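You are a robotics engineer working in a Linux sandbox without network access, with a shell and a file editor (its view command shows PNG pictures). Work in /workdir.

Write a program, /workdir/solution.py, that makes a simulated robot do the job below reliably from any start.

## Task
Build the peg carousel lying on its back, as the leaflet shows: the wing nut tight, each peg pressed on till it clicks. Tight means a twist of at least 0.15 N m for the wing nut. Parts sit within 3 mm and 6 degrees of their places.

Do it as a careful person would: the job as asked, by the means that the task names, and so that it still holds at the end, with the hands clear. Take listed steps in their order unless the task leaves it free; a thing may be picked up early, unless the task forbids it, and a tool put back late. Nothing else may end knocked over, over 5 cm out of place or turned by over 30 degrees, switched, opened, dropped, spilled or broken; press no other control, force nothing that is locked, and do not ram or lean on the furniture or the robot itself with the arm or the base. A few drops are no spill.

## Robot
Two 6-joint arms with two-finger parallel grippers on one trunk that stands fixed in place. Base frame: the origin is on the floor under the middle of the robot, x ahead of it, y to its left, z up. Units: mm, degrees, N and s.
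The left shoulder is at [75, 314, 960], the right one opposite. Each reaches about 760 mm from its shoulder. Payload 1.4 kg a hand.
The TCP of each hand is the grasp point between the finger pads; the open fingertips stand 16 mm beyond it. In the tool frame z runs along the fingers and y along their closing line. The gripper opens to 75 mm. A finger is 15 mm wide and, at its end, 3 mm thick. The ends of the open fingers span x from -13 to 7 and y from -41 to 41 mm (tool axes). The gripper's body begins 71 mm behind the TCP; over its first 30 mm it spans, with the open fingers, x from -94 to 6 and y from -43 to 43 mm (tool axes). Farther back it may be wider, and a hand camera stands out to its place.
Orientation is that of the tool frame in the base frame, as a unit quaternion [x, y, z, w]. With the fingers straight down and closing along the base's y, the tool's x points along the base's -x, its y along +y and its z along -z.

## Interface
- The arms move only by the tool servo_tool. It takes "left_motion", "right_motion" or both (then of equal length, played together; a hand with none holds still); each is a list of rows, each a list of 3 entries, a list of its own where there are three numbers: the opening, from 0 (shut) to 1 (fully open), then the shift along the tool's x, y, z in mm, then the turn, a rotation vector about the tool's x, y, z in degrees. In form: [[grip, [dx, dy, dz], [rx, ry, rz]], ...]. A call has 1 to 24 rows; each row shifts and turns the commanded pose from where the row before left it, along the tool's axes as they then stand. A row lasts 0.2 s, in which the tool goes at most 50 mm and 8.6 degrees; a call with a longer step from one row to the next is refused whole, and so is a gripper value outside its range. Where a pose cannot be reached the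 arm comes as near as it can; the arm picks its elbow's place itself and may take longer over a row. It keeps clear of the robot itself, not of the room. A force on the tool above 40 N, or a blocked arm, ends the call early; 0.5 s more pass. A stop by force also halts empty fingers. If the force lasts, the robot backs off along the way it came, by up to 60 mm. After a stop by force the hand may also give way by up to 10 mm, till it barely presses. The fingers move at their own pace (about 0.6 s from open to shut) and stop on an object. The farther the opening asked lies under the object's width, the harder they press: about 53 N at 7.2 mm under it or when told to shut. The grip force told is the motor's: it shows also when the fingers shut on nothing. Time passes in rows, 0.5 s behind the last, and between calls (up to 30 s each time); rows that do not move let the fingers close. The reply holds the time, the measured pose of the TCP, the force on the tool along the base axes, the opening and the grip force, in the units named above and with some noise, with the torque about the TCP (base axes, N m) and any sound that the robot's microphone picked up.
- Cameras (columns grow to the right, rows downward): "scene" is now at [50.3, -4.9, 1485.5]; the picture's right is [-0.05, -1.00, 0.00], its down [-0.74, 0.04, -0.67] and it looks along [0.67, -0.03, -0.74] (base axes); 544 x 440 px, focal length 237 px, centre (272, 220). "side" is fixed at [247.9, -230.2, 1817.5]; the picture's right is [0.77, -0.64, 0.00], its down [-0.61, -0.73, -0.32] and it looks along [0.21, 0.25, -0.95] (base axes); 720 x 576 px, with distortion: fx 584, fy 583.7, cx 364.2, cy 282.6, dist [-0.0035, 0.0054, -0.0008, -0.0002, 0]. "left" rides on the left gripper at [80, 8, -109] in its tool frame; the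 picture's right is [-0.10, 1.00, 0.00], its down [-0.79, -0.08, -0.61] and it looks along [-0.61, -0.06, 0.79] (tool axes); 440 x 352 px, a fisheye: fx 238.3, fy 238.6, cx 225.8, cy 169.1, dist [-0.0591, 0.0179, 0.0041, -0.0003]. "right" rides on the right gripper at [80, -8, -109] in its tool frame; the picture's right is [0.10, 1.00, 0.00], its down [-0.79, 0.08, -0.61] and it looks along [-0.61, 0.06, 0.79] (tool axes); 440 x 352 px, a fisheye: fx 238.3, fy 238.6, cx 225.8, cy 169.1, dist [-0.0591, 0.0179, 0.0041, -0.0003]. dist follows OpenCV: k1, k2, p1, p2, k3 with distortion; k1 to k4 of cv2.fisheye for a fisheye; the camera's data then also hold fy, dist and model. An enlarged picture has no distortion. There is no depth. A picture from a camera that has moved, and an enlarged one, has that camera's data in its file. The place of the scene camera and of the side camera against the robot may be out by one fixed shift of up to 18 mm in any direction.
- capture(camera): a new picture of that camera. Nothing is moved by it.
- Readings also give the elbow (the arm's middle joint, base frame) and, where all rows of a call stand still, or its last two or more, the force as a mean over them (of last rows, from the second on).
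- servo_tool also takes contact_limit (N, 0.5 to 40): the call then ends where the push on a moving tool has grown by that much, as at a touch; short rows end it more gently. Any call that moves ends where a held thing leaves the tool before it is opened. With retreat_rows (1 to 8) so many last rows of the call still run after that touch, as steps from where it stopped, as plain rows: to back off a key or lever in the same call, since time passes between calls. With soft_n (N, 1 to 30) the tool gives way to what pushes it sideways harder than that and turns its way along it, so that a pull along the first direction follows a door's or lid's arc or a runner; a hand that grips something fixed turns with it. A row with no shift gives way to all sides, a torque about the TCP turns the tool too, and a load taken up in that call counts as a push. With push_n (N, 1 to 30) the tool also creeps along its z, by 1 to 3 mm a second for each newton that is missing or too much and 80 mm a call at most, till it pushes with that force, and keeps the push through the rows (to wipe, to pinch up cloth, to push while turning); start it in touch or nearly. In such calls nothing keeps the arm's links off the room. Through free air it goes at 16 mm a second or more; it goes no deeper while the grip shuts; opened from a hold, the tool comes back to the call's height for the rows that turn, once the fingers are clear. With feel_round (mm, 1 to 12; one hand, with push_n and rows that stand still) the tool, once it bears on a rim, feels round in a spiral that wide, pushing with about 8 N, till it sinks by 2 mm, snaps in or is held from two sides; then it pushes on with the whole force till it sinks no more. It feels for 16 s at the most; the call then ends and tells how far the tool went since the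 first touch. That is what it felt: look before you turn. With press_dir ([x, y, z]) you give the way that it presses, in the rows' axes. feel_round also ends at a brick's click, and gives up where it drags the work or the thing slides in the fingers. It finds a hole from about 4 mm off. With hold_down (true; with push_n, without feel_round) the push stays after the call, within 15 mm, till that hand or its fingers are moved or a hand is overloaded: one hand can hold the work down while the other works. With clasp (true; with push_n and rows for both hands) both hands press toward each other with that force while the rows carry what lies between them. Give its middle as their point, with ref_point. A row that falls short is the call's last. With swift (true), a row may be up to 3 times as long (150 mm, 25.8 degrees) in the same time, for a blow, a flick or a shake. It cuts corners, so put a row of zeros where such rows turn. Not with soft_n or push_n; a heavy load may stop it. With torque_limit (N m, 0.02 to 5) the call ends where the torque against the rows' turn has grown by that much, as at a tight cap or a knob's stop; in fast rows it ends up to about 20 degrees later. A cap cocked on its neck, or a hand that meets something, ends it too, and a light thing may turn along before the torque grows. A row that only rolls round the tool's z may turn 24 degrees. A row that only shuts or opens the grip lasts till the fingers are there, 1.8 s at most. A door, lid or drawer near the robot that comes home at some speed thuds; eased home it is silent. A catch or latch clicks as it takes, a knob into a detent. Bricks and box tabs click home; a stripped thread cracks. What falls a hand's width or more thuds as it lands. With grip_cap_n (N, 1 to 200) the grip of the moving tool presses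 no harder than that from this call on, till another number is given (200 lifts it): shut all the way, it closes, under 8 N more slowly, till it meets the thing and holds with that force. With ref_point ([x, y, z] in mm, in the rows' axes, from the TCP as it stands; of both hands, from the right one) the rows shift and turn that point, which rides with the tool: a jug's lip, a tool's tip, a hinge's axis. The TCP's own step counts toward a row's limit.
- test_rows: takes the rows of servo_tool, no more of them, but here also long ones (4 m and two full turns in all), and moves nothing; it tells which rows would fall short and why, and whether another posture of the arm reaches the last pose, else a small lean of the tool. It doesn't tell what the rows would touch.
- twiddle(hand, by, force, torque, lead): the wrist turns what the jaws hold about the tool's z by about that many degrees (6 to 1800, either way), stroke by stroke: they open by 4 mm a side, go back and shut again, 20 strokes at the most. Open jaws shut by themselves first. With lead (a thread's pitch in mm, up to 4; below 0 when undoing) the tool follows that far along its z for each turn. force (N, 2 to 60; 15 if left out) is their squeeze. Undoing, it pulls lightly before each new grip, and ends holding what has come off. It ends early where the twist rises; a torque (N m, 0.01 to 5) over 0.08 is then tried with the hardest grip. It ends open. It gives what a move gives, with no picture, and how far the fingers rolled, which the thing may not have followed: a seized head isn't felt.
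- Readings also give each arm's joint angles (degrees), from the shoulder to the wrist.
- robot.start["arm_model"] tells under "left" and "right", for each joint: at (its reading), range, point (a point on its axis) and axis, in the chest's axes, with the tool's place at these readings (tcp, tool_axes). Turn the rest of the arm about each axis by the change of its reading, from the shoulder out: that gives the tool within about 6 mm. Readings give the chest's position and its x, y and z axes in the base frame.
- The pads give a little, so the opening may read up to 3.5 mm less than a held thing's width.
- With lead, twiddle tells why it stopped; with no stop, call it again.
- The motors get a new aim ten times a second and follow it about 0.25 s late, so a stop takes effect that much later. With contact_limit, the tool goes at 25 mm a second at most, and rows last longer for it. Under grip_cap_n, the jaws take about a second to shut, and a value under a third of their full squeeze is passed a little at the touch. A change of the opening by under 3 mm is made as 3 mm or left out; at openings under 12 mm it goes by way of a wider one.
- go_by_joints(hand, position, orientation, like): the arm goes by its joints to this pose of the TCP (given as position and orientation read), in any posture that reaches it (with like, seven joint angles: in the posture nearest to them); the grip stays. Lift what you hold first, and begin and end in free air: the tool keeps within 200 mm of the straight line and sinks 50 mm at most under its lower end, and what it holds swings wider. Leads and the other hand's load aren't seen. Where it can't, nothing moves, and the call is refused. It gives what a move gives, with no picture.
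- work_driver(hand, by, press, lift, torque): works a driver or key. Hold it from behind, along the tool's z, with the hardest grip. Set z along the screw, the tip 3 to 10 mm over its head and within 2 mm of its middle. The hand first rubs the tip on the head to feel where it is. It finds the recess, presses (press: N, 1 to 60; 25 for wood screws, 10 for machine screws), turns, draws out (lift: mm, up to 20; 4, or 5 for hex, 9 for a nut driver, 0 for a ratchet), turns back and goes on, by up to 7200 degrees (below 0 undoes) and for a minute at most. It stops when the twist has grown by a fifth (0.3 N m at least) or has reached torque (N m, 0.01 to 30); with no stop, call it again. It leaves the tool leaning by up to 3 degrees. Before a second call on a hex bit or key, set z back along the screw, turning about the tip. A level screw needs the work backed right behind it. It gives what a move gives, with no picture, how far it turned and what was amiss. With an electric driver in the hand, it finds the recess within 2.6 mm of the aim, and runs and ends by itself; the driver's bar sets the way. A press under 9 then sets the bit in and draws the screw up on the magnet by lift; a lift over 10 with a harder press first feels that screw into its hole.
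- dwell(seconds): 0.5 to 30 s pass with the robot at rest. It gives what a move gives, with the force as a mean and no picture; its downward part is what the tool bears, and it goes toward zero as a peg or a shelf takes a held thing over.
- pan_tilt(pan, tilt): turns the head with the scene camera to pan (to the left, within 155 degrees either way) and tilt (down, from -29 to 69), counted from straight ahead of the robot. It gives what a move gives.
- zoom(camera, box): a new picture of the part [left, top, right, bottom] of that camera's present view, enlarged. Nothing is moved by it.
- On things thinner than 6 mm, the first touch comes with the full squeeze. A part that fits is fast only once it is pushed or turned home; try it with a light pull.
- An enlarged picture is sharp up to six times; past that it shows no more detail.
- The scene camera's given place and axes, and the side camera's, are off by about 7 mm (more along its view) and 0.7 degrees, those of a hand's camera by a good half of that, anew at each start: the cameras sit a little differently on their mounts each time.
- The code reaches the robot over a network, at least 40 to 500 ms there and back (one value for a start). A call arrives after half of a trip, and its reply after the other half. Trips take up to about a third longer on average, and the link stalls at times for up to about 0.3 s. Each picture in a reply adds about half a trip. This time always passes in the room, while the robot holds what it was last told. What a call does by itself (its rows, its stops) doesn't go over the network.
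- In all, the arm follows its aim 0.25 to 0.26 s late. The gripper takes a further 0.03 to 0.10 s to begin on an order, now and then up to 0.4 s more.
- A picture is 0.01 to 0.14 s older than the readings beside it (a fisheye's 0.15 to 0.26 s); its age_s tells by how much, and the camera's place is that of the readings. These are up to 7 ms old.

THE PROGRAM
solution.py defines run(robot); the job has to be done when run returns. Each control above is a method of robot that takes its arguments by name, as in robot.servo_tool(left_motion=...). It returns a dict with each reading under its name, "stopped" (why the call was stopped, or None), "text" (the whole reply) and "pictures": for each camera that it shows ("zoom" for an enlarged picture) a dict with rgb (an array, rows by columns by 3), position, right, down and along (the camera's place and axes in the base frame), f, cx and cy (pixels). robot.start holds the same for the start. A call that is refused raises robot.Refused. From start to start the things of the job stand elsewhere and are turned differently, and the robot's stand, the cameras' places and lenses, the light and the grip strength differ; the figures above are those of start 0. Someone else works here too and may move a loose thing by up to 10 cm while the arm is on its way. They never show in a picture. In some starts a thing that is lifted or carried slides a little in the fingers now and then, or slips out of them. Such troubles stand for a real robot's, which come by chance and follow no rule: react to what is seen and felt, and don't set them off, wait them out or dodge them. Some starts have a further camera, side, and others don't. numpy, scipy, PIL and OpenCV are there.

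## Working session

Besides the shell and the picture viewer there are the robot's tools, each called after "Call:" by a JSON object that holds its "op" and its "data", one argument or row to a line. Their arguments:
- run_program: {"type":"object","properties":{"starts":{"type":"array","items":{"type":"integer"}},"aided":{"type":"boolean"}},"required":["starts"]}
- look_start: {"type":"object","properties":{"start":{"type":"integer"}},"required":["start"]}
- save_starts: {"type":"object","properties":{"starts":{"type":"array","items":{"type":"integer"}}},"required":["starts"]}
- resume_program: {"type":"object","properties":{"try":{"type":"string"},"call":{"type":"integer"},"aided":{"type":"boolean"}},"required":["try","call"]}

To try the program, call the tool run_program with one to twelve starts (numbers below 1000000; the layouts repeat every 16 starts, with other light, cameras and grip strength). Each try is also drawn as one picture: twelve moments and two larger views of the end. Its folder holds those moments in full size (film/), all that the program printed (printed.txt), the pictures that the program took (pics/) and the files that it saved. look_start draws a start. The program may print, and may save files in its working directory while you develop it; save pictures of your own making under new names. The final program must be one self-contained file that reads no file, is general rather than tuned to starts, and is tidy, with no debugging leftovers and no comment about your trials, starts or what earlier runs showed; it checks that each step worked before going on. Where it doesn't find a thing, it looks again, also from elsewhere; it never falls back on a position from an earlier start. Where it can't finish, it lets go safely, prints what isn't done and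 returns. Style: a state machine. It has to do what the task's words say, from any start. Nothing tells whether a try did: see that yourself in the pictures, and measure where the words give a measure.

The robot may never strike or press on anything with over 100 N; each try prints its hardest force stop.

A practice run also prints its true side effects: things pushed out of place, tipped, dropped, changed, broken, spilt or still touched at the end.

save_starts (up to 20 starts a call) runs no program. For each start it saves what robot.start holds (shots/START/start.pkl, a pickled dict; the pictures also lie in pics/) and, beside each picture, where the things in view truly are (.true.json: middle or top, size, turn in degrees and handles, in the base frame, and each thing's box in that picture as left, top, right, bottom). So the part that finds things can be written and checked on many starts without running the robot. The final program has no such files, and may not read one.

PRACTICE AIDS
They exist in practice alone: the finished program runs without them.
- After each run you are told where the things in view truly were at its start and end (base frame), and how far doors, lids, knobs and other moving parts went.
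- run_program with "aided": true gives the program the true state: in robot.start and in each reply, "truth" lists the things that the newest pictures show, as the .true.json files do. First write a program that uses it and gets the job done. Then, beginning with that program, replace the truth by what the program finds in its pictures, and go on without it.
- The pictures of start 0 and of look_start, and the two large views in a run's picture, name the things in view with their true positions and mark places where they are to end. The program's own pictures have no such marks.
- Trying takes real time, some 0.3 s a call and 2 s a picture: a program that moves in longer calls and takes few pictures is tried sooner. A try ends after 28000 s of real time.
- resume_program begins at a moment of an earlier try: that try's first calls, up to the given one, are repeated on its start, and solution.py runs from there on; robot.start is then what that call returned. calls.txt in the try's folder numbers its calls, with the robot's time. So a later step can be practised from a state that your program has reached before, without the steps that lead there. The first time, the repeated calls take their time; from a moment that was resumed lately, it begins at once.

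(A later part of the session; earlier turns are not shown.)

```bash
cd /workdir && sed -n 272,386p src/j_job.py; cat src/i_table.py
```

```text
        if not self.step.carrier:
            self.measure_hub(first)
        elif not down:
            self.measure_arm(first)
        trace("measure off", self.offset[:3, 3], rotvec(self.offset), "base", self.base[2, 3], np.degrees(self.base[:2, 2]), true_offset(self), "zero", self.hand.chain.zero)  # dbg

    def landing(self, height):
        """The turn of the shoulder alone that brings the part to this height over its seat, and its pose then."""
        hand = self.hand
        turns = np.arange(-5, 8, 0.05)
        poses = [inv(self.seat) @ hand.chain.forward(hand.joints + turn * SHOULDER) @ self.held
                 for turn in turns]
        best = int(np.argmin([abs(T[2, 3] - height) for T in poses]))
        return turns[best], poses[best]

    # ----- states ----------------------------------------------------------------------------
    def survey(self):
        """With both hands aside, finds everything with the head's camera."""
        for hand in self.hands.values():
            hand.park(905.0)
            if hand.opening and not hand.mount_known:
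                hand.find_fingers()
        self.located = None
        return self.plan if self.table.survey(self.part and self.part.kind) else self.search

    def search(self):
        """Looks for what the head has not found with the hands' cameras, from over the table."""
        views = []
        for hand in self.hands.values():
            for x, y in SEARCH_PLACES * (1, np.sign(hand.chain.base[1])):
                over = pose((x, y, TABLE_Z), tool_turn(0, 15))
                hand.move(hand.route(hand.chain.within_reach(backed_off(over, 185)), 905.0))
                views.append(hand.look(ring(140, TABLE_Z, (x, y))))
            hand.park(905.0)
        if not self.table.survey(self.part and self.part.kind, views):
            raise Trouble("the hub or the next part is nowhere to be seen standing")
        return self.plan

    def plan(self):
        """Chooses the next task and the hand for it."""
        table = self.table
        self.plans += 1
        if len(table.pending()) < self.remaining:
            self.remaining, self.troubles, self.shifts, self.failed = len(table.pending()), 0, 0, []
        if self.plans > MOST_PLANS:
            self.troubles = max(self.troubles, MOST_TROUBLES)
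            raise Trouble("the job makes no headway")
        if self.crooked:
            hand, self.task = self.crooked[0][0], self.straighten
        elif table.nut.done and not table.tight:
            self.step, self.task = table.nut, self.reach_nut
            hand = choose_stroke(self.hands.values(), (table.hub @ table.nut.place)[:3, 3])[0]
            if hand is None:
                worker = self.hands[NUTS.side]
                hand, self.task = choose_shift(worker, self.hands.values(), table, self.site()[0])[0], self.shift_hub
        elif table.pending():
            kind = table.pending()[0].kind
            hand, self.task = self.hands[kind.side], self.fetch
            options = table.pending(kind) if kind is PEGS else table.pending()[:1]
            held = self.held if self.part and self.part.kind is kind else None
            costs = [step_cost(hand, table, table.hub, step, held) for step in options]
            self.step = options[int(np.argmin(costs))]
            site, loss = self.site()
            trace("plan", kind.name, np.array(costs), table.hub[:2, 3], yaw_of(table.hub), "site", site[:2], loss, "edge", table.edge)  # dbg
            patience = self.shifts + bool(self.part)
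            ill_placed = kind in (ARMS, DISCS) and loss > (60 if table.riders() else 12) + 20 * patience
            if not (self.shoved or table.riders()) and tray_gap(table.trays, site) < LEAST_ROOM:
                self.task = self.make_room
            elif (ill_placed and apart(pose(site), table.hub) > 10) or min(costs) > 6 + 4 * patience:
                hand, self.task = choose_shift(hand, self.hands.values(), table, site)[0], self.shift_hub
            elif held is not None:
                self.task = self.carry
        else:
            return self.inspect
        if self.part and self.task != self.carry:
            hand, self.task = self.hand, self.put_back
        if hand is not self.hand:
            self.hand.park(905.0)
            self.hand = hand
        return self.task if self.located is hand else self.locate

    def locate(self):
        """Finds the hub with the hand's own camera, which ties the head's view to that hand."""
        table, hand, before = self.table, self.hand, self.table.hub
        poses = [pose(before[:3, 3], tool_turn(yaw, pitch)) @ pose((-15, 0, 0))
                 for yaw in ALL_ROUND for pitch in (0, 12, 24, 36)]
        poses = [backed_off(T, (T[2, 3] - self.height) / T[2, 2]) for T in poses]
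        hand.move(hand.route(min(poses, key=lambda T: strain(hand, T) + angle_between(-UP, T[:3, 2]) / 10
                                 + abs(hand.chain.inverse(T)[5]) / 50), self.height))
        hand.reset_aim()
        self.sight_hub(48)
        if self.located is not hand:
            table.head_errors.clear()
            table.correct((table.hub - before)[:3, 3])
        if table.nut.done and not self.part:
            self.sight_nut(NUTS.sways)
        self.located = hand
        return self.task if apart(before, table.hub) < 25 else self.plan

    def make_room(self):
        """Pushes a tray a little aside, once, where the two leave the carousel too little room."""
        hand, self.shoved = self.hand, True
        start, way = choose_shove(hand, self.table)
        if start is None:
            return self.plan
        hand.opening = 0.0
        hand.move(hand.route(shifted(start, 30 * UP), self.height))
        hand.move(hand.line(shifted(start, 6 * UP)), pace=0.2)
        hand.steer(start, 2.0, (0, 0, FINGER_TIP))
        hand.move(hand.line(shifted(start, way)), pace=0.08)
        trace("shoved", (hand.tool - start)[:3, 3], hand.force)  # dbg
        hand.move(hand.line(shifted(hand.tool, 40 * UP - 0.15 * way)), pace=0.3)
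        hand.grip(FULL_OPENING)
        return self.survey

# ---------------------------------------------------------------------------------------------
# What is known of the things on the table
# ---------------------------------------------------------------------------------------------
MOST_HEAD_ERROR = 36.0


class Part:
    def __init__(self, kind, T):
        self.kind, self.T = kind, T


class Table:
    def __init__(self, robot):
        self.robot = robot
        self.steps = leaflet_steps()
        self.hub, self.loose, self.swings, self.trays, self.edge = None, [], {}, [], None
        self.head_error, self.head_errors = np.zeros(3), []
        self.arms = [step for step in self.steps if step.kind is ARMS]
        self.nut = next(step for step in self.steps if step.kind is NUTS)
        self.tight, self.unseen, self.awkward, self.lens = False, [], [], None

    def pending(self, kind=None):
        return [step for step in self.steps if not step.done and kind in (None, step.kind)]

    def riders(self, but=None):
        return [(step.kind.shape, step.place) for step in self.steps if step.done and step is not but]

    def carousel(self):
        return Loaded(HUB, self.riders())

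    def built(self, but=None):
        return [(HUB, self.hub)] + [(shape, self.hub @ T) for shape, T in self.riders(but)]

    def strewn(self, but=None):
        return [(part.kind.shape, part.T) for part in self.loose if part is not but]

    def fallen(self):
        return [part for part in self.loose if part.kind in FALLEN]

    def handle(self):
        """What the hub is held by to move it, and where on the hub that is."""
        return (WINGS, self.nut.place) if self.nut.done else (HUBS, pose())

    def floor_at(self, place):
        return TRAY_Z if tray_gap(self.trays, place) < 0 else TABLE_Z

    def picture(self, xs, ys):
        """An enlarged picture of a part of the table, from the head."""
        corners = np.array(list(itertools.product(xs, ys, (TABLE_Z, TABLE_Z + 60)))) - self.head_error
        box = zoom_box(self.lens, apply(inv(View(self.lens).camera), corners))
        view = View(self.robot.zoom(camera="scene", box=box)["pictures"]["zoom"])
        view.camera = shifted(view.camera, self.head_error)
        return view

    def survey(self, in_hand, close_views=()):
        """Finds the things in the head's pictures and any others. Tells whether the next step has what it needs."""
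        self.robot.pan_tilt(pan=0, tilt=58)
        self.lens = self.robot.capture(camera="scene")["pictures"]["scene"]
        whole = self.picture((120, 720), (-540, 540))
        rise = (whole.camera[2, 3] - TABLE_Z) * (1 / find_trays(whole)[1] - 1) * UP
        self.head_error, whole.camera = self.head_error + rise, shifted(whole.camera, rise)
        self.trays, self.edge = find_trays(whole)[0], find_table_edge(whole)
        middle, left, right = (self.picture((230, 690), ys) for ys in ((-210, 210), (90, 500), (-500, -90)))
        hubs = (spot_hub(view, self.carousel()) for view in (middle, left, right, *close_views))
        hub = next((hub for hub in hubs if hub is not None), None)
        if hub is None:
            return False
        self.hub, self.loose, self.swings = hub, [], {}
        self.check_seats(in_hand)
        for kind in (PEGS, DISCS, NUTS, ARMS):
            views = ([left, middle, right] if kind is ARMS else [right, middle, left]) + list(close_views)
            wanted = len(self.pending(kind)) - (kind is in_hand)
            unseen = [step for step in self.unseen if step.kind is kind]
            forms = {form.shape: form for form in [kind] + list(FALLEN) * (kind is ARMS)}
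            found = spot(views, list(forms), wanted + len(unseen), self.floor_at, self.built() + self.strewn())
            self.loose += [Part(forms[shape], upright(T, self.floor_at(apply(T, shape.middle)))) for shape, T in found]
            for step in unseen[:max(0, len(found) - wanted)]:
                step.done = False
        self.tight &= self.nut.done
        for view in (middle, left, right):  # dbg
            show(view, self.built() + self.strewn(), "survey", index=True)  # dbg
        for view in close_views:  # dbg
            show(view, self.built() + self.strewn(), "close", index=True)  # dbg
        at_hand = [in_hand] + [ARMS if part.kind in FALLEN else part.kind for part in self.loose]
        return all(step.kind in at_hand for step in self.pending()[:1])

    def check_seats(self, in_hand):
        """Notes mounted parts that are not to be seen, a part that has fallen into its seat, and the
        angles by which the arms are swung aside in their slots."""
        view = self.picture(*(self.hub[:2, 3, None] + (-140, 140)))
        hub = fit_shape(view, self.carousel(), self.hub, (4, 4, 5, 1, 1, 2), reaches=(10,) + NARROW).T

        def seated(step):
            others = [(Loaded(HUB, self.riders(step)), hub)]
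            starts = [hub @ step.place @ flat(0, 0, 0, yaw) for yaw in step.kind.sways]
            return max(fit_shape(view, step.kind.shape, T, (2, 2, 1.5, 0.5, 0.5, 3), others, NARROW).merit()
                       for T in starts)

        self.unseen = [step for step in self.steps if step.done and seated(step) < 0.45]
        trace("seated", [(int(step.done), round(seated(step), 2)) for step in self.steps])  # dbg
        show(view, [(self.carousel(), hub)], "seats")  # dbg
        for step in self.pending()[:1]:
            step.done = step.kind not in (PEGS, in_hand) and seated(step) > 0.65
        for arm in self.arms if self.nut.done else ():
            others = [(Loaded(HUB, self.riders(arm)), hub)]
            fit = max((fit_shape(view, ARM, hub @ arm.seat @ flat(0, 0, 0, swing), (0.4, 0.5, 0.2, 0.2, 0.2, 3), others,
                                 NARROW) for swing in (-2.5, 0, 2.5)), key=Fit.merit)
            if fit.good(0.25):
                self.swings[arm] = np.degrees(apply(inv(hub @ arm.seat) @ fit.T, (ARM_STUD, 0, 0))[1] / ARM_STUD)
        trace("swings", np.array([self.swings.get(arm, np.nan) for arm in self.arms]))  # dbg

    def correct(self, by):
        """Takes in how far from the head's sighting a hand has found a thing, and shifts the rest to match."""
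        if np.linalg.norm((self.head_error + by)[:2]) < MOST_HEAD_ERROR:
            self.head_errors.append(self.head_error + by)
            change = (np.median(self.head_errors[-3:], axis=0) - self.head_error) * (1, 1, 0)
            self.head_error, self.edge = self.head_error + change, self.edge + change[0]
            self.trays = [shifted(tray, change) for tray in self.trays]
            for part in self.loose:
                part.T = shifted(part.T, change)
```

```bash
cd /workdir && cat src/h_plan.py; cat src/c_parts.py
```

```text
# ---------------------------------------------------------------------------------------------
# The leaflet's steps, and the choice of grasps
# ---------------------------------------------------------------------------------------------
def block_corners(low, high):
    return np.array(list(itertools.product(*zip(low, high))), float)


class Kind:
    """How one kind of part is handled.

    `pinch` is the point of the part that goes between the pads, `depth` how far beyond the TCP it
    lies then; a rolled hand goes in less deep, as one finger hangs lower. `entry` is the part's
    height over its seat when it first touches the pin or stud; `lookout` higher, it does not hide
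    that seat from the hand's camera."""

    def __init__(self, name, shape, side, pinch, depth, yaws, width, opening, period,
                 entry=0.0, tolerance=0.0, rest=0.0, lookout=25.0, play=(4, 1, 4, 1, 4, 1), focus=None,
                 sways=(0,), rolls=(0,), pitches=(0, 8, 12, 16, 19, 22, 25, 28, 34), easy_pitch=90):
        self.name, self.shape, self.side, self.width, self.opening = name, shape, side, width, opening
        self.period, self.entry, self.tolerance, self.rest, self.play = period, entry, tolerance, rest, play
        self.pinch, self.lookout, self.sways = pinch, lookout, sways
        self.focus = block_corners(*focus) if focus else shape.around(pose(), 5)
        self.grasps = [[backed_off(pose(pinch, tool_turn(yaw, pitch, r)), depth + max(0, abs(roll) - 6) / 4)
                        for r in (roll, 0)]
                       + [0.1 * abs(pitch) + 1.5 * max(0, pitch - easy_pitch) + 0.3 * abs(roll)]
                       for yaw in yaws for pitch in pitches for roll in rolls]

    def variants(self, T):
        """The poses that are as good as this one."""
        return [T @ flat(0, 0, 0, yaw) for yaw in range(0, 360, self.period)]


ALL_ROUND = range(0, 360, 15)
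HUBS = Kind("hub", HUB, "left", (0, 0, 32), 6.0, ALL_ROUND, 7.8, 36, 360, pitches=(0, 10, 20, 30, 38, 46))
ARMS = Kind("arm", ARM, "left", (33, 0, 11), 10.0, [0], 13.8, 29, 360, PIN_TOP - ARM_UNDERSIDE, 0.9,
            focus=((-10, -10, 0), (60, 10, 20)), sways=(-4, 0, 4), rolls=(0, -6, 6, -12, 12, -18, 18))
DISCS = Kind("disc", DISC, "right", (0, 0, 5), 11.5, ALL_ROUND, 54.5, 75, 30, CENTRE_STUD_TOP - ARM_TOP, 1.8,
             lookout=70.0, play=(4, 4, 4, 3, 3, 1), pitches=(0, 8, 14, 18, 21, 24, 27, 30))
NUTS = Kind("wing nut", NUT, "right", (0, 0, 16), 9.0, (90, 270), 42.0, 68, 30,
            CENTRE_STUD_TOP - ARM_TOP - DISC_TOP, 1.0, 7.0, play=(1, 4, 4, 4, 2, 6), sways=range(0, 180, 15),
            pitches=(10, 14, 18, 20, 22, 24, 27, 30))
WINGS = Kind("wing nut", NUT, "right", (0, 0, 16), 9.0, (90, 270), 42.0, 75, 180, pitches=(15, 10, 20, 5, 25, 0, 32))
PEGS = Kind("peg", PEG, "right", (0, 0, 52), 4.0, (0, 180), 12.2, 44, 180, ARM_STUD_TOP - ARM_TOP, 1.1, 7.0,
            lookout=40.0, focus=((-14, -12, -8), (14, 12, 62)), sways=range(0, 180, 20), rolls=(0, -6, 6, -12, 12),
            easy_pitch=16)
NUDGES = Kind("arm", ARM, "right", (88, 0, 13), 11.0, (0, 180), 13.8, 40, 360, rolls=(0, -7, 7, -14, 14),
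              pitches=(0, 8, 16, 22, -6, -10))
# An arm on either side is taken by its stud. Set down at this pose from a standing one, it drops onto its feet.
FALLEN = {Kind("fallen arm", fallen_shape(side), "left", (ARM_STUD, -22.6 * side, 5), FINGER_TIP, [90 * side], 7.0, 20,
               360, sways=ARMS.sways, pitches=[40]): pose(1.3 * UP, about(0, -78 * side)) @ pose(-7 * UP)
          for side in (-1, 1)}
# Grasps that will not do for mounting a part, but serve to move it out of an awkward place.
SPARE = {ARMS: Kind("arm", ARM, "left", (48, 0, 11), 10.0, (0, 180), 13.8, 29, 360, sways=ARMS.sways,
                    rolls=(0, -9, 9, -18, 18), pitches=(0, 15, 30)),
         NUTS: Kind("wing nut", NUT, "right", (0, 0, 8), 11.0, (0, 180, -15, 15, 165, 195), 18.0, 32, 180,
                    sways=NUTS.sways, rolls=(0, -9, 9), pitches=(0, -10, 10, -20, 20, 30))}
SPARE.update({kind: Kind(kind.name, kind.shape, "left", (60, 10.7 * np.sign(kind.pinch[1]), 9), 10.0, (0, 180), 13.3,
                         29, 360, sways=ARMS.sways, rolls=(0, -9, 9, -18, 18), pitches=(0, 15, 30)) for kind in FALLEN})


class Step:
    """One part's place in the carousel, in the hub's frame, and the step whose part carries it."""

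    def __init__(self, kind, seat, carrier=None):
        self.kind, self.seat, self.place, self.carrier = kind, seat, seat, carrier
        self.done, self.tries = False, 0


def leaflet_steps():
    arms = [Step(ARMS, flat(0, 0, 0, slot) @ pose((PIN_RADIUS, 0, 0))) for slot in SLOT_ORDER]
    middle = [Step(DISCS, pose((0, 0, ARM_TOP))), Step(NUTS, pose((0, 0, ARM_TOP + DISC_TOP)))]
    return arms + middle + [Step(PEGS, arm.seat @ pose((ARM_STUD, 0, ARM_TOP)), arm) for arm in arms]


def block(low, high):
    return Solid(block_corners(low, high), HIDDEN, spacing=16)


HAND_BODY = [block((-94, -58, -105), (8, 58, -59)), block((-82, -38, -200), (-6, 38, -105)),
             block((66, -24, -136), (104, 24, -98)), block((-6, -16, -132), (70, 16, -112))]
BARE_FINGERS = {side: finger_shape(side, HIDDEN) for side in (-1, 1)}
HAND_POINTS = np.vstack([solid.edges[:, 0] for solid in HAND_BODY] + [OPEN_FINGERS.outline])
RIM_POINTS = np.array([about(2, side) @ (TRAY_HALF - 2, along, TRAY_RIM)
                       for side in range(0, 360, 90) for along in range(-126, 127, 6)])
TRUNK_FRONT, TRUNK_TOP = 165.0, 863.0
NARROW_PLAY, ROOMY_PLAY = 9.0, 22.0
PEG_PRESS, SCREW_PRESS = 26.0, 24.0
LEAST_ROOM, RUN_UP, SHOVE = 135.0, 22.0, 32.0


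def trunk_gap(T):
    """How far the hand stays from the robot's trunk. The robot follows no aim that lies inside it."""
    points = apply(T, HAND_POINTS)
    return np.maximum(points[:, 0] - TRUNK_FRONT, points[:, 2] - TRUNK_TOP).min()


def obstacles(things, trays=()):
    return np.vstack([np.zeros((0, 3))] + [apply(T, shape.outline) for shape, T in things]
                     + [apply(tray, RIM_POINTS) for tray in trays])


def pegs_among(things):
    return [thing for thing in things if thing[0] is PEG]


def clearance(T, opening, points):
    """About how far the hand at this pose stays from the points and, but for its fingers, the trays."""
    local = apply(inv(T), points)
    local = local[np.linalg.norm(local - (0, 0, -70), axis=1) < 180]
    gaps = [apply(T, solid.corners)[:, 2].min() - TABLE_Z - 13 for solid in HAND_BODY]
    for solids, y in [(HAND_BODY, 0)] + [(BARE_FINGERS[side], side * opening / 2) for side in (-1, 1)]:
        gaps += [((local - (0, y, 0)) @ solid.planes[:, :3].T + solid.planes[:, 3]).max(1).min(initial=99)
                 for solid in solids]
    return min(gaps)


def strain(hand, T, opening=0.0, points=None):
    """0 for an easy pose, more for one near the arm's limits or near other things, inf for no pose."""
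    margin = hand.chain.margin(T)
    if margin < 6:
        return np.inf
    gap = min(trunk_gap(T) - 8, 20 if points is None else clearance(T, opening, points))
    stretch = max(0, 30 - hand.chain.inverse(T)[2])
    return np.inf if gap < 2 else 0.3 * max(0, 22 - margin) + 0.4 * stretch + 0.6 * max(0, 10 - gap)


def seat_strain(hand, kind, T, points=None):
    """The strain at a seat, where an outstretched arm is too coarse. A peg's press needs reach and room to spare."""
    elbow = hand.chain.inverse(T)[2]
    cost = strain(hand, T, kind.width + 12, points) + max(0, 26 - elbow)
    if kind is PEGS and np.isfinite(cost):
        cost += 0.4 * max(0, 35 - elbow)
        cost += 0.8 * max(0, 14 - trunk_gap(hand.pressing(T, (0, 0, 50), PEG_PRESS)))
    return cost


def easiest_grasp(hand, kind, part, opening, points, seats, seat_points, failed):
    best = (np.inf, None, None)
    for grasp, square, cost in sorted(kind.grasps, key=lambda option: option[2]):
        cost += 4 * sum(np.abs(rotvec(inv(grasp) @ other)).max() < 7 for other in failed)
        if cost < best[0] and np.isfinite(strain(hand, part @ grasp)):
            cost += strain(hand, part @ grasp, opening, points)
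            if cost < best[0]:
                cost += min((seat_strain(hand, kind, seat @ square, seat_points) for seat in seats), default=0)
                best = min(best, (cost, grasp, inv(square)), key=lambda option: option[0])
    return best


def choose_grasp(hand, table, kind, part, seats, failed=()):
    """The easiest way to take a part and put it in one of the seats: cost, grasp, pose in the hand, opening.

    The fingers open wide where they can, less where room is short, and at worst slip in past what lies low."""
    things = table.strewn(part) + table.built()
    seat_points = obstacles(table.strewn(part) + pegs_among(table.built()))
    points = obstacles(things, table.trays)
    for extra, opening, near in ((0, kind.opening, points), (10, kind.width + NARROW_PLAY, points),
                                 (30, kind.width + NARROW_PLAY, obstacles(pegs_among(things)))):
        cost, grasp, held = easiest_grasp(hand, kind, part.T, opening, near, seats, seat_points, failed)
        if grasp is not None:
            roomy = np.clip(kind.width + ROOMY_PLAY, opening, FULL_OPENING)
            opening = roomy if clearance(part.T @ grasp, roomy, points) > 4 else opening
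            break
    return cost + extra, grasp, held, opening


def free_places(hand, table, kind):
    """Where on the hand's own tray there is room for a part."""
    others = KDTree(obstacles(table.strewn() + table.built())[:, :2])
    places = [tray @ flat(x, y, TRAY_Z - TABLE_Z, yaw) @ pose(-kind.shape.middle * (1, 1, 0))
              for tray in table.trays if tray[1, 3] * hand.chain.base[1] > 0
              for x, y in itertools.product(range(-90, 91, 45), repeat=2) for yaw in range(0, 360, 30)]
    return [T for T in places if tray_gap(table.trays, apply(T, kind.shape.box)).max() < -15
            and others.query(apply(T, kind.shape.outline)[:, :2])[0].min() > 20]


def fetch_cost(hand, table, kind, T):
    """How hard it would be to bring a part from this pose to the next seat for its kind."""
    seats = [seat for step in table.pending(kind)[:1] for seat in kind.variants(table.hub @ step.seat)]
    return choose_grasp(hand, table, kind, Part(kind, T), seats)[0]


def choose_place(hand, table, part, held):
    """Where to set a held part down, in easy reach now and next time. A peg goes beside the pin that it stood on."""
    kind, points = part.kind, obstacles(table.strewn())
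    if kind is PEGS:
        places = [shifted(part.T, 20 * heading(yaw)) for yaw in ALL_ROUND]
        options = [(tray_gap(table.trays, T[:3, 3]) / 4, T) for T in places]
    else:
        options = [(apart(T, pose(hand.chain.base)) / 60, T) for T in [part.T] + free_places(hand, table, kind)]
    options = [(cost + min(99, strain(hand, T @ inv(held), hand.width + 16, points)), T) for cost, T in options]
    options.sort(key=lambda option: option[0])
    return min(options[:40], key=lambda option: option[0] + min(25, fetch_cost(hand, table, kind, option[1])))[1]


def seat_cost(hand, kind, seat, held=None):
    """How hard it is for a hand to bring a part to this seat, with any grasp or the one it has."""
    if held is not None:
        return min(seat_strain(hand, kind, variant @ inv(held)) for variant in kind.variants(seat))
    best = np.inf
    for grasp, square, cost in kind.grasps:
        if cost < best and np.array_equal(grasp, square):
            best = min(best, cost + seat_strain(hand, kind, seat @ square))
    return best


def hub_way(start, site, turn, count):
    return [flat(*(start[:3, 3] + share * (site - start[:3, 3])), yaw_of(start) + share * turn)
            for share in np.linspace(0, 1, count)]


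def overhang(hub, arms, edge):
    """How far the feet of these arms come too near to the table's edge."""
    return max([0.0] + [edge + 8 - apply(hub @ arm.seat, (ARM_STUD, 0, 0))[0] for arm in arms])


def outer_end(hub, step):
    """Where the part of a step ends on the side away from the hub's middle."""
    return apply(hub @ step.seat, (ARM_LENGTH * (step.kind is ARMS), 0, 0))


def step_cost(hand, table, hub, step, held=None):
    """How hard a step is with the hub at this pose.

    An arm must not come down on a tray, a peg needs the table under its arm's foot, and places
    where a step has failed are better left."""
    if step.carrier and overhang(hub, [step.carrier], table.edge):
        return np.inf
    end = outer_end(hub, step)
    cost = 1.2 * max(0, 9 - tray_gap(table.trays, end)) * (step.kind is ARMS)
    cost += 4 * sum(np.linalg.norm(end - place) < 30 for place in table.awkward)
    return cost + seat_cost(hand, step.kind, hub @ step.seat, held)


def choose_shift(worker, movers, table, site):
    """Which hand takes the hub, how, and by how much it turns it so that the next seats are in reach.

    It is taken by its stud, or by the nut once that is on, and then only turned the way that tightens."""
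    steps = table.pending(table.pending()[0].kind)
    kind, handle = table.handle()
    arms, mounted = table.arms, [arm for arm in table.arms if arm.done]
    points = obstacles(table.strewn() + pegs_among(table.built()))
    options = []
    for turn in range(-180, 181, 5) if kind is HUBS else range(-180 * table.tight, 1, 5):
        way = hub_way(table.hub, site, turn, 12)
        costs = [step_cost(worker, table, way[-1], step) for step in steps[:4 if steps[0] in arms else 6]]
        cost = np.minimum(costs, 12).sum() + 10 * (min(costs if steps[0].carrier else costs[:1]) > 5) + abs(turn) / 200
        if mounted and kind is HUBS:
            swept = max(overhang(hub, mounted, table.edge) for hub in way[2:])
            cost += abs(turn) / 100 + overhang(way[-1], arms, table.edge) + swept
        options.append((cost, turn))
    best = (np.inf, None, None, None)
    for cost, turn in sorted(options):
        way = hub_way(table.hub, site, turn, 5 if mounted else 2)
        for hand, (grasp, _, extra) in itertools.product(movers, kind.grasps):
            total = cost + extra + (hand is not worker)
            for hub, near in [(hub, None) for hub in way] + [(way[0], points)]:
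                if total < best[0]:
                    total += strain(hand, hub @ handle @ grasp, kind.opening, near) / 2
            best = min(best, (total, hand, grasp, turn), key=lambda option: option[0])
    if best[1] is None:
        raise Trouble("the hub is out of reach")
    return best[1:]


def choose_stroke(hands, place):
    """The hand and grasp that can turn the nut by half a turn, and the nut's yaw at the end of such a stroke."""
    def margin(hand, T):
        return min(hand.chain.margin(T), trunk_gap(hand.pressing(T, (0, 0, 25), SCREW_PRESS)) - 16)

    best = (3.0, None, None, None)
    for hand, (rank, (grasp, _, _)) in itertools.product(hands, enumerate(WINGS.grasps[:len(WINGS.grasps) // 2])):
        margins = [margin(hand, flat(*place, yaw) @ grasp) for yaw in range(0, 360, 10)]
        worst = ndimage.minimum_filter1d(margins, 21, mode="wrap")
        merit = min(worst.max(), 14) - 0.5 * rank + 2 * (hand.side == WINGS.side)
        if worst.max() > 4:
            best = max(best, (merit, hand, grasp, 10 * worst.argmax() - 90), key=lambda option: option[0])
    return best[1:]


def choose_nudge(hands, table, arm):
    """The hand and grasp, if any, that put the fingers astride the end of a mounted arm, well clear of the nut."""
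    over_nut = (NUT, shifted(table.hub @ table.nut.place, 8 * UP))
    points = obstacles(table.strewn() + table.built(arm) + [over_nut], table.trays)
    best = (np.inf, None, None)
    for (rank, hand), (grasp, _, extra) in itertools.product(enumerate(hands), NUDGES.grasps):
        cost = 2 * rank + extra + strain(hand, table.hub @ arm.seat @ grasp, NUDGES.opening + 8, points)
        best = min(best, (cost, hand, grasp), key=lambda option: option[0])
    return best[1:]


def tray_gap(trays, places):
    """How far places lie outside the nearest tray; below zero on a tray."""
    gaps = [np.full(np.shape(places)[:-1], 999.0)]
    for tray in trays:
        out = np.abs(apply(inv(tray), places)[..., :2]) - TRAY_HALF + TRAY_CORNER
        gaps.append(np.linalg.norm(np.maximum(out, 0), axis=-1) + np.minimum(out.max(-1), 0) - TRAY_CORNER)
    return np.min(gaps, axis=0)


def site_costs(hands, table, places):
    """How ill places suit the hub: it needs room for the whole carousel, near to the arms that work on it."""
    room = tray_gap(table.trays, places)
    for shape, T in table.strewn():
        if table.floor_at(T[:3, 3]) == TABLE_Z:
            room = np.minimum(room, np.linalg.norm(places[:, None, :2] - apply(T, shape.box)[:, :2], axis=2).min(1) - 5)
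    reach = np.max([np.linalg.norm((places - hand.chain.base)[:, :2], axis=1) for hand in hands], axis=0)
    inset = places[:, 0] - table.edge
    return (reach / 10 + np.maximum(0, reach - 440) ** 2 / 50 + 1.0 * np.maximum(0, 350 - places[:, 0])
            + 1.5 * np.maximum(0, 138 - inset) + 20 * np.maximum(0, 112 - inset)
            + 0.6 * np.maximum(0, 168 - room) + 8 * np.maximum(0, 145 - room))


def choose_shove(hand, table):
    """Where the shut fingers begin to push the left tray outward, and by how much they move."""
    tray = max(table.trays, key=lambda T: T[1, 3])
    outward = heading(90 + wrap(yaw_of(tray), 90))
    tips = tray[:3, 3] - outward * (TRAY_HALF + RUN_UP) + 5 * UP
    way, points = outward * (RUN_UP + SHOVE), obstacles(table.strewn() + table.built())
    poses = [backed_off(pose(tips, tool_turn(yaw, pitch)), FINGER_TIP)
             for yaw in ALL_ROUND for pitch in (0, 10, 20, 30)]
    costs = [strain(hand, T, 0, points) + strain(hand, shifted(T, way)) + angle_between(-UP, T[:3, 2]) / 10
             for T in poses]
    return poses[np.argmin(costs)] if np.isfinite(min(costs)) else None, way


def choose_site(hands, table):
    """The best place for the hub, and how much worse its present place is."""
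    places = np.array([(x, y, TABLE_Z) for x in range(300, 600, 3) for y in range(-261, 262, 3)] + [table.hub[:3, 3]])
    costs = site_costs(hands, table, places)
    return places[costs.argmin()], costs[-1] - costs.min()
# ---------------------------------------------------------------------------------------------
# The parts of the kit, each with its origin at the bottom of its bore or stud, and the fingers
# ---------------------------------------------------------------------------------------------
TABLE_Z, TRAY_Z = 740.0, 744.0
PIN_RADIUS, PIN_TOP, CENTRE_STUD_TOP = 21.0, 15.8, 43.9
ARM_LENGTH, ARM_STUD, ARM_UNDERSIDE, ARM_TOP, ARM_STUD_TOP = 105.0, 96.0, 4.1, 17.4, 28.0
ARM_EYE, DISC_TOP, NUT_TOP, PEG_TOP = 7.5, 10.0, 22.0, 74.0
HOOK_YAW, FINGER_TIP = 30.0, 16.0
HOOK_WIRE = np.array([(x, 0, 3) for x in range(46, 73, 2)] + [(92, 0, 3) + 20 * heading(a) for a in range(-180, 50, 6)])
SLOT_ORDER = (60, 0, 300, 240, 180, 120)


def hub_shape():
    solids = [lathe([(40.9, 0), (40.9, 3.35)], TEAL, sides=72),
              lathe([(3.9, 3.35), (3.9, 42.6), (2.8, CENTRE_STUD_TOP)], TEAL)]
    wall = [(x, side * (x * np.tan(np.pi / 6) - gap / np.cos(np.pi / 6)), z)
            for z, inner, gap in ((3.35, 30.7, 7.57), (13.7, 30.7, 7.57), (PIN_TOP, 31.0, 8.97))
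            for x in (inner, 38.15) for side in (-1, 1)]
    for yaw in SLOT_ORDER:
        solids.append(lathe([(3.35, 3.35), (3.35, 14.5), (2.2, PIN_TOP)], TEAL,
                            at=heading(yaw)[:2] * PIN_RADIUS))
        solids.append(Solid(apply(flat(0, 0, 0, yaw + 30), wall), TEAL))
    hook = heading(HOOK_YAW)
    return Shape(solids, mute=[rod(38 * hook + 3 * UP, 72 * hook + 3 * UP, 3.3, HIDDEN)])


def arm_shape():
    def block(x0, x1, z0, z1, half):
        return slab([(x0, z0), (x1, z0), (x0, z1), (x1, z1)], half, WHITE)

    return Shape([block(2.7, ARM_LENGTH, ARM_UNDERSIDE, ARM_TOP, 6.92),
                  lathe([(ARM_EYE, ARM_UNDERSIDE), (ARM_EYE, ARM_TOP)], WHITE, sides=36),
                  block(22.4, 33.55, 0, ARM_UNDERSIDE, 5.95),
                  block(88.9, 104.3, 0, ARM_UNDERSIDE, 5.95)],
                 rims=[rim(3.82, ARM_TOP)],
                 mute=[lathe([(3.5, ARM_TOP), (3.5, 26.9), (2.3, ARM_STUD_TOP)], WHITE, at=(ARM_STUD, 0))])


def fallen_shape(side):
    """An arm that lies on its side, with its feet toward y times `side`."""
    return Shape([Solid(apply(pose((0, 0, 7), about(0, 90 * side)), solid.corners), WHITE) for solid in ARM.solids])


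def disc_shape():
    return Shape([lathe([(26.9, 0), (28, 1.3), (28, 8.6), (26.9, DISC_TOP)], YELLOW, sides=60)],
                 rims=[rim(6.0, DISC_TOP, 1.0)])


def nut_shape():
    wing = [(6.0, 0.6), (21.0, 9.8), (21.1, NUT_TOP), (13.0, NUT_TOP), (6.0, 11.9)]
    return Shape([lathe([(8.95, 0), (8.95, 11.5)], TEAL, sides=32)]
                 + [slab([(side * x, z) for x, z in wing], 2.53, TEAL) for side in (-1, 1)],
                 rims=[rim(4.4, 11.5)])


def peg_shape():
    leg = [(9.15, 13.35), (6.6, 13.35), (1.75, 41.5), (6.75, 41.5)]
    jaw = [(1.75, 41.5), (6.75, 41.5), (5.6, 67.9), (3.05, PEG_TOP), (0.05, 70.85), (0.05, 57.0)]
    solids = [lathe([(7.5, 0), (7.5, 12.5)], PINK, sides=32)]
    solids += [slab([(side * x, z) for x, z in outline], 6.1, PINK)
               for outline in (leg, jaw) for side in (-1, 1)]
    return Shape(solids, mute=[rod((0, -6.4, 42), (0, 6.4, 42), 3.2, HIDDEN),
                               lathe([(7.4, 12), (7.4, 15), (6, 18)], HIDDEN)])


def finger_shape(side, colour, margin=0.0):
    """One finger in the tool frame, with its pad at y = 0."""
    sections = [(15.95 + margin, 6.4, -6.6, 0.0, 2.55), (-11.5, 7.2, -28.0, 0.4, 7.0),
                (-49.15, 6.9, -61.7, 3.0, 23.1), (-66.0, 6.8, -74.5, 3.0, 26.1)]
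    return [Solid([(x, side * y, z) for z, front, back, inner, outer in pair
                   for x in (front + margin, back - margin) for y in (inner - margin, outer + margin)], colour)
            for pair in zip(sections, sections[1:])]


HUB, ARM, DISC, NUT, PEG = hub_shape(), arm_shape(), disc_shape(), nut_shape(), peg_shape()
FINGERS = {side: Shape(finger_shape(side, HIDDEN, 1.0)) for side in (-1, 1)}
PALM = Shape([slab([(8, -59), (8, -120), (-94, -120), (-94, -59)], 70, HIDDEN, spacing=50)])
OPEN_FINGERS = Shape([Solid(solid.corners + (0, side * 37.5, 0), BLACK)
                      for side in (-1, 1) for solid in finger_shape(side, BLACK)], mute=PALM.solids)
```

```bash
cd /workdir && cat src/a_head.py src/b_shapes.py src/g_find.py
```

```text
import itertools

import cv2
import numpy as np
from scipy import ndimage
from scipy.spatial import ConvexHull, KDTree
from scipy.spatial.transform import Rotation

# ---------------------------------------------------------------------------------------------
# Poses (4 x 4 matrices; mm and degrees)
# ---------------------------------------------------------------------------------------------
UP = np.array([0.0, 0.0, 1.0])


def unit(v):
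    v = np.asarray(v, float)
    return v / (np.linalg.norm(v, axis=-1, keepdims=True) + 1e-12)


def wrap(angle, period=360.0):
    return (angle + period / 2) % period - period / 2


def rot(vector):
    return Rotation.from_rotvec(vector, degrees=True).as_matrix()


def about(axis, angle):
    c, s = np.cos(np.radians(angle)), np.sin(np.radians(angle))
    i, j = (axis + 1) % 3, (axis + 2) % 3
    R = np.eye(3)
    R[i, i], R[i, j], R[j, i], R[j, j] = c, -s, s, c
    return R


def rotvec(matrix):
    return Rotation.from_matrix(matrix[:3, :3]).as_rotvec(degrees=True)


def pose(place=(0, 0, 0), turn=None):
    T = np.eye(4)
    T[:3, 3] = place
    if turn is not None:
        T[:3, :3] = turn
    return T


def flat(x, y, z, yaw):
    return pose((x, y, z), about(2, yaw))


def inv(T):
    return pose(-T[:3, :3].T @ T[:3, 3], T[:3, :3].T)


def apply(T, points):
    return np.asarray(points, float) @ T[:3, :3].T + T[:3, 3]


def shifted(T, by):
    return pose(T[:3, 3] + by, T[:3, :3])


def backed_off(T, by):
    return T @ pose((0, 0, -by))


def blend(A, B, share):
    return shifted(A @ pose(turn=rot(share * rotvec(inv(A) @ B))), share * (B[:3, 3] - A[:3, 3]))


def apart(A, B):
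    """The level distance between two poses."""
    return np.linalg.norm(A[:2, 3] - B[:2, 3])


def yaw_of(T):
    return np.degrees(np.arctan2(T[1, 0], T[0, 0]))


def upright(T, z):
    return flat(T[0, 3], T[1, 3], z, yaw_of(T))


def angle_between(a, b):
    return np.degrees(np.arccos(np.clip(unit(a) @ unit(b), -1, 1)))


def turn_onto(a, b):
    """The shortest rotation that takes direction a to direction b."""
    return rot(unit(np.cross(a, b)) * angle_between(a, b))


def heading(yaw):
    return np.array([np.cos(np.radians(yaw)), np.sin(np.radians(yaw)), 0.0])


def tool_turn(yaw, pitch=0.0, roll=0.0):
    """Fingers down, the camera looking toward `yaw`; a pitch leans the fingertips that way too."""
    return about(2, yaw) @ about(1, 180 - pitch) @ about(0, roll)


# ---------------------------------------------------------------------------------------------
# Shapes: each part is a set of convex solids, with points sampled along their edges
# ---------------------------------------------------------------------------------------------
NOTHING, TEAL, PINK, YELLOW, WHITE, BLACK, HIDDEN = range(7)
CHROMA = {TEAL: (-1.0, 0.55, 0.45), PINK: (0.85, -1.0, 0.15), YELLOW: (0.55, 0.45, -1.0)}


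class Solid:
    """A convex body: its face planes, and edge points with the normals of the faces that meet."""

    def __init__(self, corners, colour, spacing=1.2):
        corners = np.asarray(corners, float)
        hull = ConvexHull(corners)
        self.colour = colour
        self.corners = corners[hull.vertices]
        self.planes = hull.equations[np.unique(hull.equations.round(3) + 0.0, axis=0,
                                               return_index=True)[1]]
        self.middle = (corners.max(0) + corners.min(0)) / 2
        self.radius = np.linalg.norm(corners - self.middle, axis=1).max()
        edges = []
        for face, (triangle, others) in enumerate(zip(hull.simplices, hull.neighbors)):
            for k, other in enumerate(others):
                n1, n2 = hull.equations[face, :3], hull.equations[other, :3]
                if other < face or n1 @ n2 > 0.9995:
                    continue
                a, b = corners[np.delete(triangle, k)]
                count = max(1, int(np.linalg.norm(b - a) / spacing))
                for share in (np.arange(count) + 0.5) / count:
                    edges.append([a + share * (b - a), unit(b - a), n1, n2])
        self.edges = np.array(edges)


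def ring(radius, z, at=(0, 0), sides=24):
    a = (np.arange(sides) + 0.5) * 2 * np.pi / sides
    radius = radius / np.cos(np.pi / sides) ** 0.8
    return np.c_[at[0] + radius * np.cos(a), at[1] + radius * np.sin(a), np.full(sides, z)]


def lathe(profile, colour, at=(0, 0), sides=24):
    return Solid(np.vstack([ring(r, z, at, sides) for r, z in profile]), colour)


def slab(outline, half, colour, spacing=1.2):
    """An outline in the x-z plane, drawn out to both sides along y."""
    return Solid([(x, y, z) for x, z in outline for y in (-half, half)], colour, spacing)


def rod(a, b, radius, colour):
    a, b = np.array(a, float), np.array(b, float)
    end = ring(radius, 0, sides=20) @ turn_onto(UP, b - a).T
    return Solid(np.vstack([a + end, b + end]), colour, 2.0)


def rim(radius, z, slope=0.0):
    """The round edge of a hole in a light top face; its wall faces up by `slope`."""
    out = np.array([heading(a) for a in np.arange(28) * 360 / 28])
    return np.stack([out * radius + z * UP, np.cross(UP, out), np.tile(UP, (28, 1)), unit(slope * UP - out)], axis=1)


class Shape:
    def __init__(self, solids, rims=(), mute=()):
        """Solids listed in `mute` hide what is behind them, but their own edges are not used."""
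        self.solids = list(solids) + list(mute)
        self.colour = solids[0].colour
        self.edges = np.vstack([s.edges for s in solids] + list(rims))
        self.is_rim = np.arange(len(self.edges)) >= sum(len(s.edges) for s in solids)
        self.corners = np.vstack([s.corners for s in solids])
        self.middle = (self.corners.max(0) + self.corners.min(0)) / 2
        self.box = np.array(list(itertools.product(*zip(self.corners.min(0), self.corners.max(0)))))
        self.outline = self.edges[np.linspace(0, len(self.edges) - 1, 70).astype(int), 0]

    def around(self, T, margin):
        """Points that span the posed shape and a margin round it."""
        points = apply(T, self.corners[::len(self.corners) // 150 + 1])
        return (points[:, None] + margin * np.vstack([np.eye(3), -np.eye(3)]) * (1, 1, 0.5)).reshape(-1, 3)

    def distance(self, A, B):
        return np.linalg.norm(apply(A, self.box) - apply(B, self.box), axis=1).mean()

    def cast(self, origin, rays):
        """Distance, face normal and colour where each ray first meets the shape."""
        depth = np.full(len(rays), np.inf)
        normal = np.zeros((len(rays), 3))
        colour = np.full(len(rays), NOTHING)
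        for solid in self.solids:
            to = solid.middle - origin
            near = np.flatnonzero(to @ to - (rays @ to) ** 2 < solid.radius ** 2)
            if not len(near):
                continue
            slope = rays[near] @ solid.planes[:, :3].T
            slope[np.abs(slope) < 1e-9] = 1e-9
            t = -(solid.planes[:, :3] @ origin + solid.planes[:, 3] + 0.02) / slope
            entries = np.where(slope < 0, t, -np.inf)
            enter = entries.max(1)
            hit = (enter < np.where(slope > 0, t, np.inf).min(1)) & (0 < enter) & (enter < depth[near])
            depth[near[hit]] = enter[hit]
            normal[near[hit]] = solid.planes[entries[hit].argmax(1), :3]
            colour[near[hit]] = solid.colour
        return depth, normal, colour


def cast_all(things, origin, rays):
    """Like Shape.cast, for a list of (shape, pose) pairs."""
    depth = np.full(len(rays), np.inf)
    normal = np.zeros((len(rays), 3))
    colour = np.full(len(rays), NOTHING)
    for shape, T in things:
        d, n, c = shape.cast(apply(inv(T), origin), rays @ T[:3, :3])
        nearer = d < depth
        depth[nearer], normal[nearer], colour[nearer] = d[nearer], n[nearer] @ T[:3, :3].T, c[nearer]
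    return depth, normal, colour


class Loaded(Shape):
    """A shape with other things riding on it, which hide parts of it."""

    def __init__(self, shape, riders):
        vars(self).update(vars(shape), bare=shape, things=[(shape, pose())] + list(riders))

    def cast(self, origin, rays):
        return cast_all(self.things, origin, rays)


# ---------------------------------------------------------------------------------------------
# Finding things in a picture without knowing where they are
# ---------------------------------------------------------------------------------------------
WORK_AREA = ((130.0, 720.0), (-620.0, 620.0))
TRAY_HALF, TRAY_CORNER, TRAY_RIM = 132.5, 10.0, 12.0
CELL = 2.0


def plan_of(view, z, image):
    """A picture redrawn from above at height z: its values, where it has any, and the cells' places."""
    x, y = np.meshgrid(*(np.arange(low, high, CELL) for low, high in WORK_AREA), indexing="ij")
    places = np.dstack([x, y, np.full(x.shape, z)])
    pixels = view.project(places)
    steep = unit(view.camera[:3, 3] - places)[..., 2] > 0.6
    inside = view.contains(pixels, 2) & steep
    window = ndimage.find_objects(inside.astype(int))
    window = window[0] if window else (slice(0, 4), slice(0, 4))
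    return view.sample(pixels[window], np.float32(image)), inside[window], places[window]


def peaks(score, least, spacing, most):
    score = score.copy()
    rows, columns = np.indices(score.shape)
    for _ in range(most):
        best = np.unravel_index(score.argmax(), score.shape)
        if score[best] < least:
            return
        yield best
        score[np.hypot(rows - best[0], columns - best[1]) < spacing / CELL] = -np.inf


def find_rectangles(view, z, half, lighter, yaws, least, spacing, most):
    """Poses of rectangles at height z that are lighter, or else darker, than what is round them."""
    light, inside, places = plan_of(view, z, np.log(cv2.GaussianBlur(view.rgb.mean(2), (0, 0), 0.7) + 20))
    slopes = np.array(np.gradient(cv2.GaussianBlur(light, (0, 0), 0.8))) * inside
    slopes /= np.linalg.norm(slopes, axis=0) + 0.03
    reach = int(np.hypot(*half) / CELL) + 3
    offsets = np.dstack(np.mgrid[-reach:reach + 1, -reach:reach + 1]) * CELL
    scores = []
    for yaw in yaws:
        body = np.clip((half - np.abs(offsets @ about(2, yaw)[:2, :2])).min(2) / CELL + 0.5, 0, 1)
        outline = np.array(np.gradient(body))
        outline /= np.linalg.norm(outline, axis=0).sum() * (1 if lighter else -1)
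        scores.append(sum(cv2.filter2D(np.float32(s), -1, np.float32(o), borderType=cv2.BORDER_CONSTANT)
                          for s, o in zip(slopes, outline)))
    return [flat(*places[cell], yaws[np.argmax([s[cell] for s in scores])])
            for cell in peaks(np.max(scores, axis=0), least, spacing, most)]


def find_trays(view):
    """The trays' poses, each set midway between its sides, and how many times too large they look."""
    light = np.log(cv2.GaussianBlur(view.rgb.mean(2), (0, 0), 0.7) + 20)
    steps = np.arange(-36, 36, 0.5) + TRAY_HALF
    out, along = np.meshgrid(steps, np.arange(-100, 101, 4.0), indexing="ij")

    def brightening(side):
        height = TRAY_RIM * (apply(inv(side), view.camera[:3, 3])[0] < TRAY_HALF)
        points = apply(side, np.dstack([out, along, np.full(out.shape, height)]))
        profile = np.percentile(view.sample(view.project(points), light), 25, axis=1)
        return ndimage.gaussian_filter1d(profile, 3, order=1)

    trays, halves = [], []
    for T in find_rectangles(view, TABLE_Z, (TRAY_HALF, TRAY_HALF), False, np.arange(0, 90, 3), 0.2, 260, 2):
        for _ in range(2):
            score = np.add.outer(brightening(T), brightening(T @ flat(0, 0, 0, 180)))
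            score[np.abs(np.add.outer(steps, steps) / 2 - TRAY_HALF) > 9] = -np.inf
            ahead, behind = steps[list(np.unravel_index(score.argmax(), score.shape))]
            halves.append((ahead + behind) / 2)
            T = T @ flat((ahead - behind) / 2, 0, 0, 90)
        trays.append(T)
    return trays, np.mean(halves or TRAY_HALF) / TRAY_HALF


def find_table_edge(view):
    """How far ahead the light table top begins."""
    light, inside, places = plan_of(view, TABLE_Z, np.log(view.rgb.mean(2) + 20))
    middle = np.abs(places[0, :, 1]) < 160
    profile = np.median(light[:, middle], axis=1)
    level = np.percentile(profile[inside[:, middle].all(1) & (places[:, 0, 0] > 380)], 70)
    on_top = ndimage.binary_opening(ndimage.binary_closing(profile > level - 0.45, np.ones(2)), np.ones(30))
    return places[on_top.argmax(), 0, 0]


def colour_mask(view, colour):
    smooth = cv2.GaussianBlur(view.rgb, (0, 0), 0.8)
    lit = smooth[smooth.mean(2) >= np.median(smooth.mean(2))]
    smooth /= np.median(lit / (lit.mean(1, keepdims=True) + 1), axis=0)
    chroma = smooth - smooth.mean(2, keepdims=True)
    tint = chroma @ unit(CHROMA[colour])
    return (tint > 0.09 * (smooth.mean(2) + 40)) & (tint > 0.85 * np.linalg.norm(chroma, axis=2))


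def seeds(view, shape):
    """Places that look like this kind of part, each with the ways it may be turned."""
    if shape is ARM:
        bars = find_rectangles(view, TRAY_Z + ARM_TOP, (56.0, 7.0), True, np.arange(0, 180, 5), 0.2, 24, 9)
        return [(T[:3, 3], yaw_of(T) + np.array([0, 180])) for T in bars]
    size, least, most, yaws = {DISC: (12, 0.3, 4, [0]), NUT: (7, 0.2, 5, range(0, 180, 20)),
                               PEG: (10, 0.15, 9, range(0, 180, 30))}[shape]
    mask, inside, places = plan_of(view, TRAY_Z + shape.middle[2], colour_mask(view, shape.colour))
    density = np.subtract(*(cv2.GaussianBlur(mask, (0, 0), k * size / CELL) for k in (1, 3))) * inside
    tops = np.where(density >= ndimage.maximum_filter(density, 5), density, 0)
    return [(places[cell], yaws) for cell in peaks(tops, least, 2.5 * size, most)]


def spot_hub(view, shape):
    """The hub, found by its round plate, which the disc may cover, and its hook. None if it is not there."""
    teal, _, places = plan_of(view, TABLE_Z + 4, colour_mask(view, TEAL))
    plate = np.maximum(teal, plan_of(view, TABLE_Z + 4, colour_mask(view, YELLOW))[0])
    offsets = np.dstack(np.mgrid[-62:63, -62:63]) * CELL
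    radius = np.linalg.norm(offsets, axis=2)

    def contrast(image, inner, outer):
        kernel = np.float32(inner / inner.sum() - outer / outer.sum())
        return cv2.filter2D(image, -1, kernel, borderType=cv2.BORDER_CONSTANT)

    scores = []
    for yaw in range(0, 360, 5):
        wire = KDTree(apply(flat(0, 0, 0, yaw + HOOK_YAW), HOOK_WIRE)[:, :2]).query(offsets)[0]
        scores.append(contrast(teal, wire < 3, (6 < wire) & (wire < 11) & (radius > 48)))
    score = np.max(scores, axis=0) + contrast(plate, radius < 41, (47 < radius) & (radius < 60))
    for cell in peaks(score, 0.75, 30, 2):
        guess = flat(*places[cell][:2], TABLE_Z, 5 * np.argmax([s[cell] for s in scores]))
        fit = fit_shape(view, shape, guess, (8, 8, 3, 1.5, 1.5, 4), reaches=(8, 6, 4, 3, 2.5))
        trace("hub", score[cell], fit.share, fit.count, (inv(guess) @ fit.T)[:3, 3], rotvec(inv(guess) @ fit.T))  # dbg
        if fit.good(0.5):
            return upright(fit.T, TABLE_Z)
    return None


def spot(views, shapes, wanted, floor_at, others=()):
    """The parts that the pictures show best besides the `others`, each as one of these shapes and a pose."""
    def clear(place, things, gap):
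        return all(np.linalg.norm((place - apply(T, s.middle))[:2]) > gap for s, T in things if s in shapes)

    found = []
    for view, place, yaws in ((view, *seed) for view in views for seed in seeds(view, shapes[0])):
        sure = [(shape, T) for share, shape, T in found if share >= 0.8]
        if len(sure) >= wanted:
            break
        around, best, form = list(others) + sure, Fit(pose(), share=0.68), None
        for shape in shapes if clear(place, around, 20) else ():
            guess = flat(place[0], place[1], floor_at(place), 0) @ pose(-shape.middle * (1, 1, 0))
            for T in search_shape(view, shape, guess, 14, yaws, others=around, keep=2) if best.share < 0.9 else ():
                fit = fit_shape(view, shape, T, (8, 8, 3, 1.5, 1.5, 20), around, NARROW)
                if fit.good(best.share):
                    best, form = fit, shape
        if form and clear(apply(best.T, form.middle), around, 14):
            found.append((best.share, form, best.T))
    chosen = []
    for _, shape, T in sorted(found, key=lambda item: -item[0]):
        if clear(apply(T, shape.middle), chosen, 14):
            chosen.append((shape, T))
    trace("spot", shapes[0].colour, sorted((round(float(share), 2), shapes.index(s)) for share, s, _ in found))  # dbg
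    return chosen[:wanted]
```

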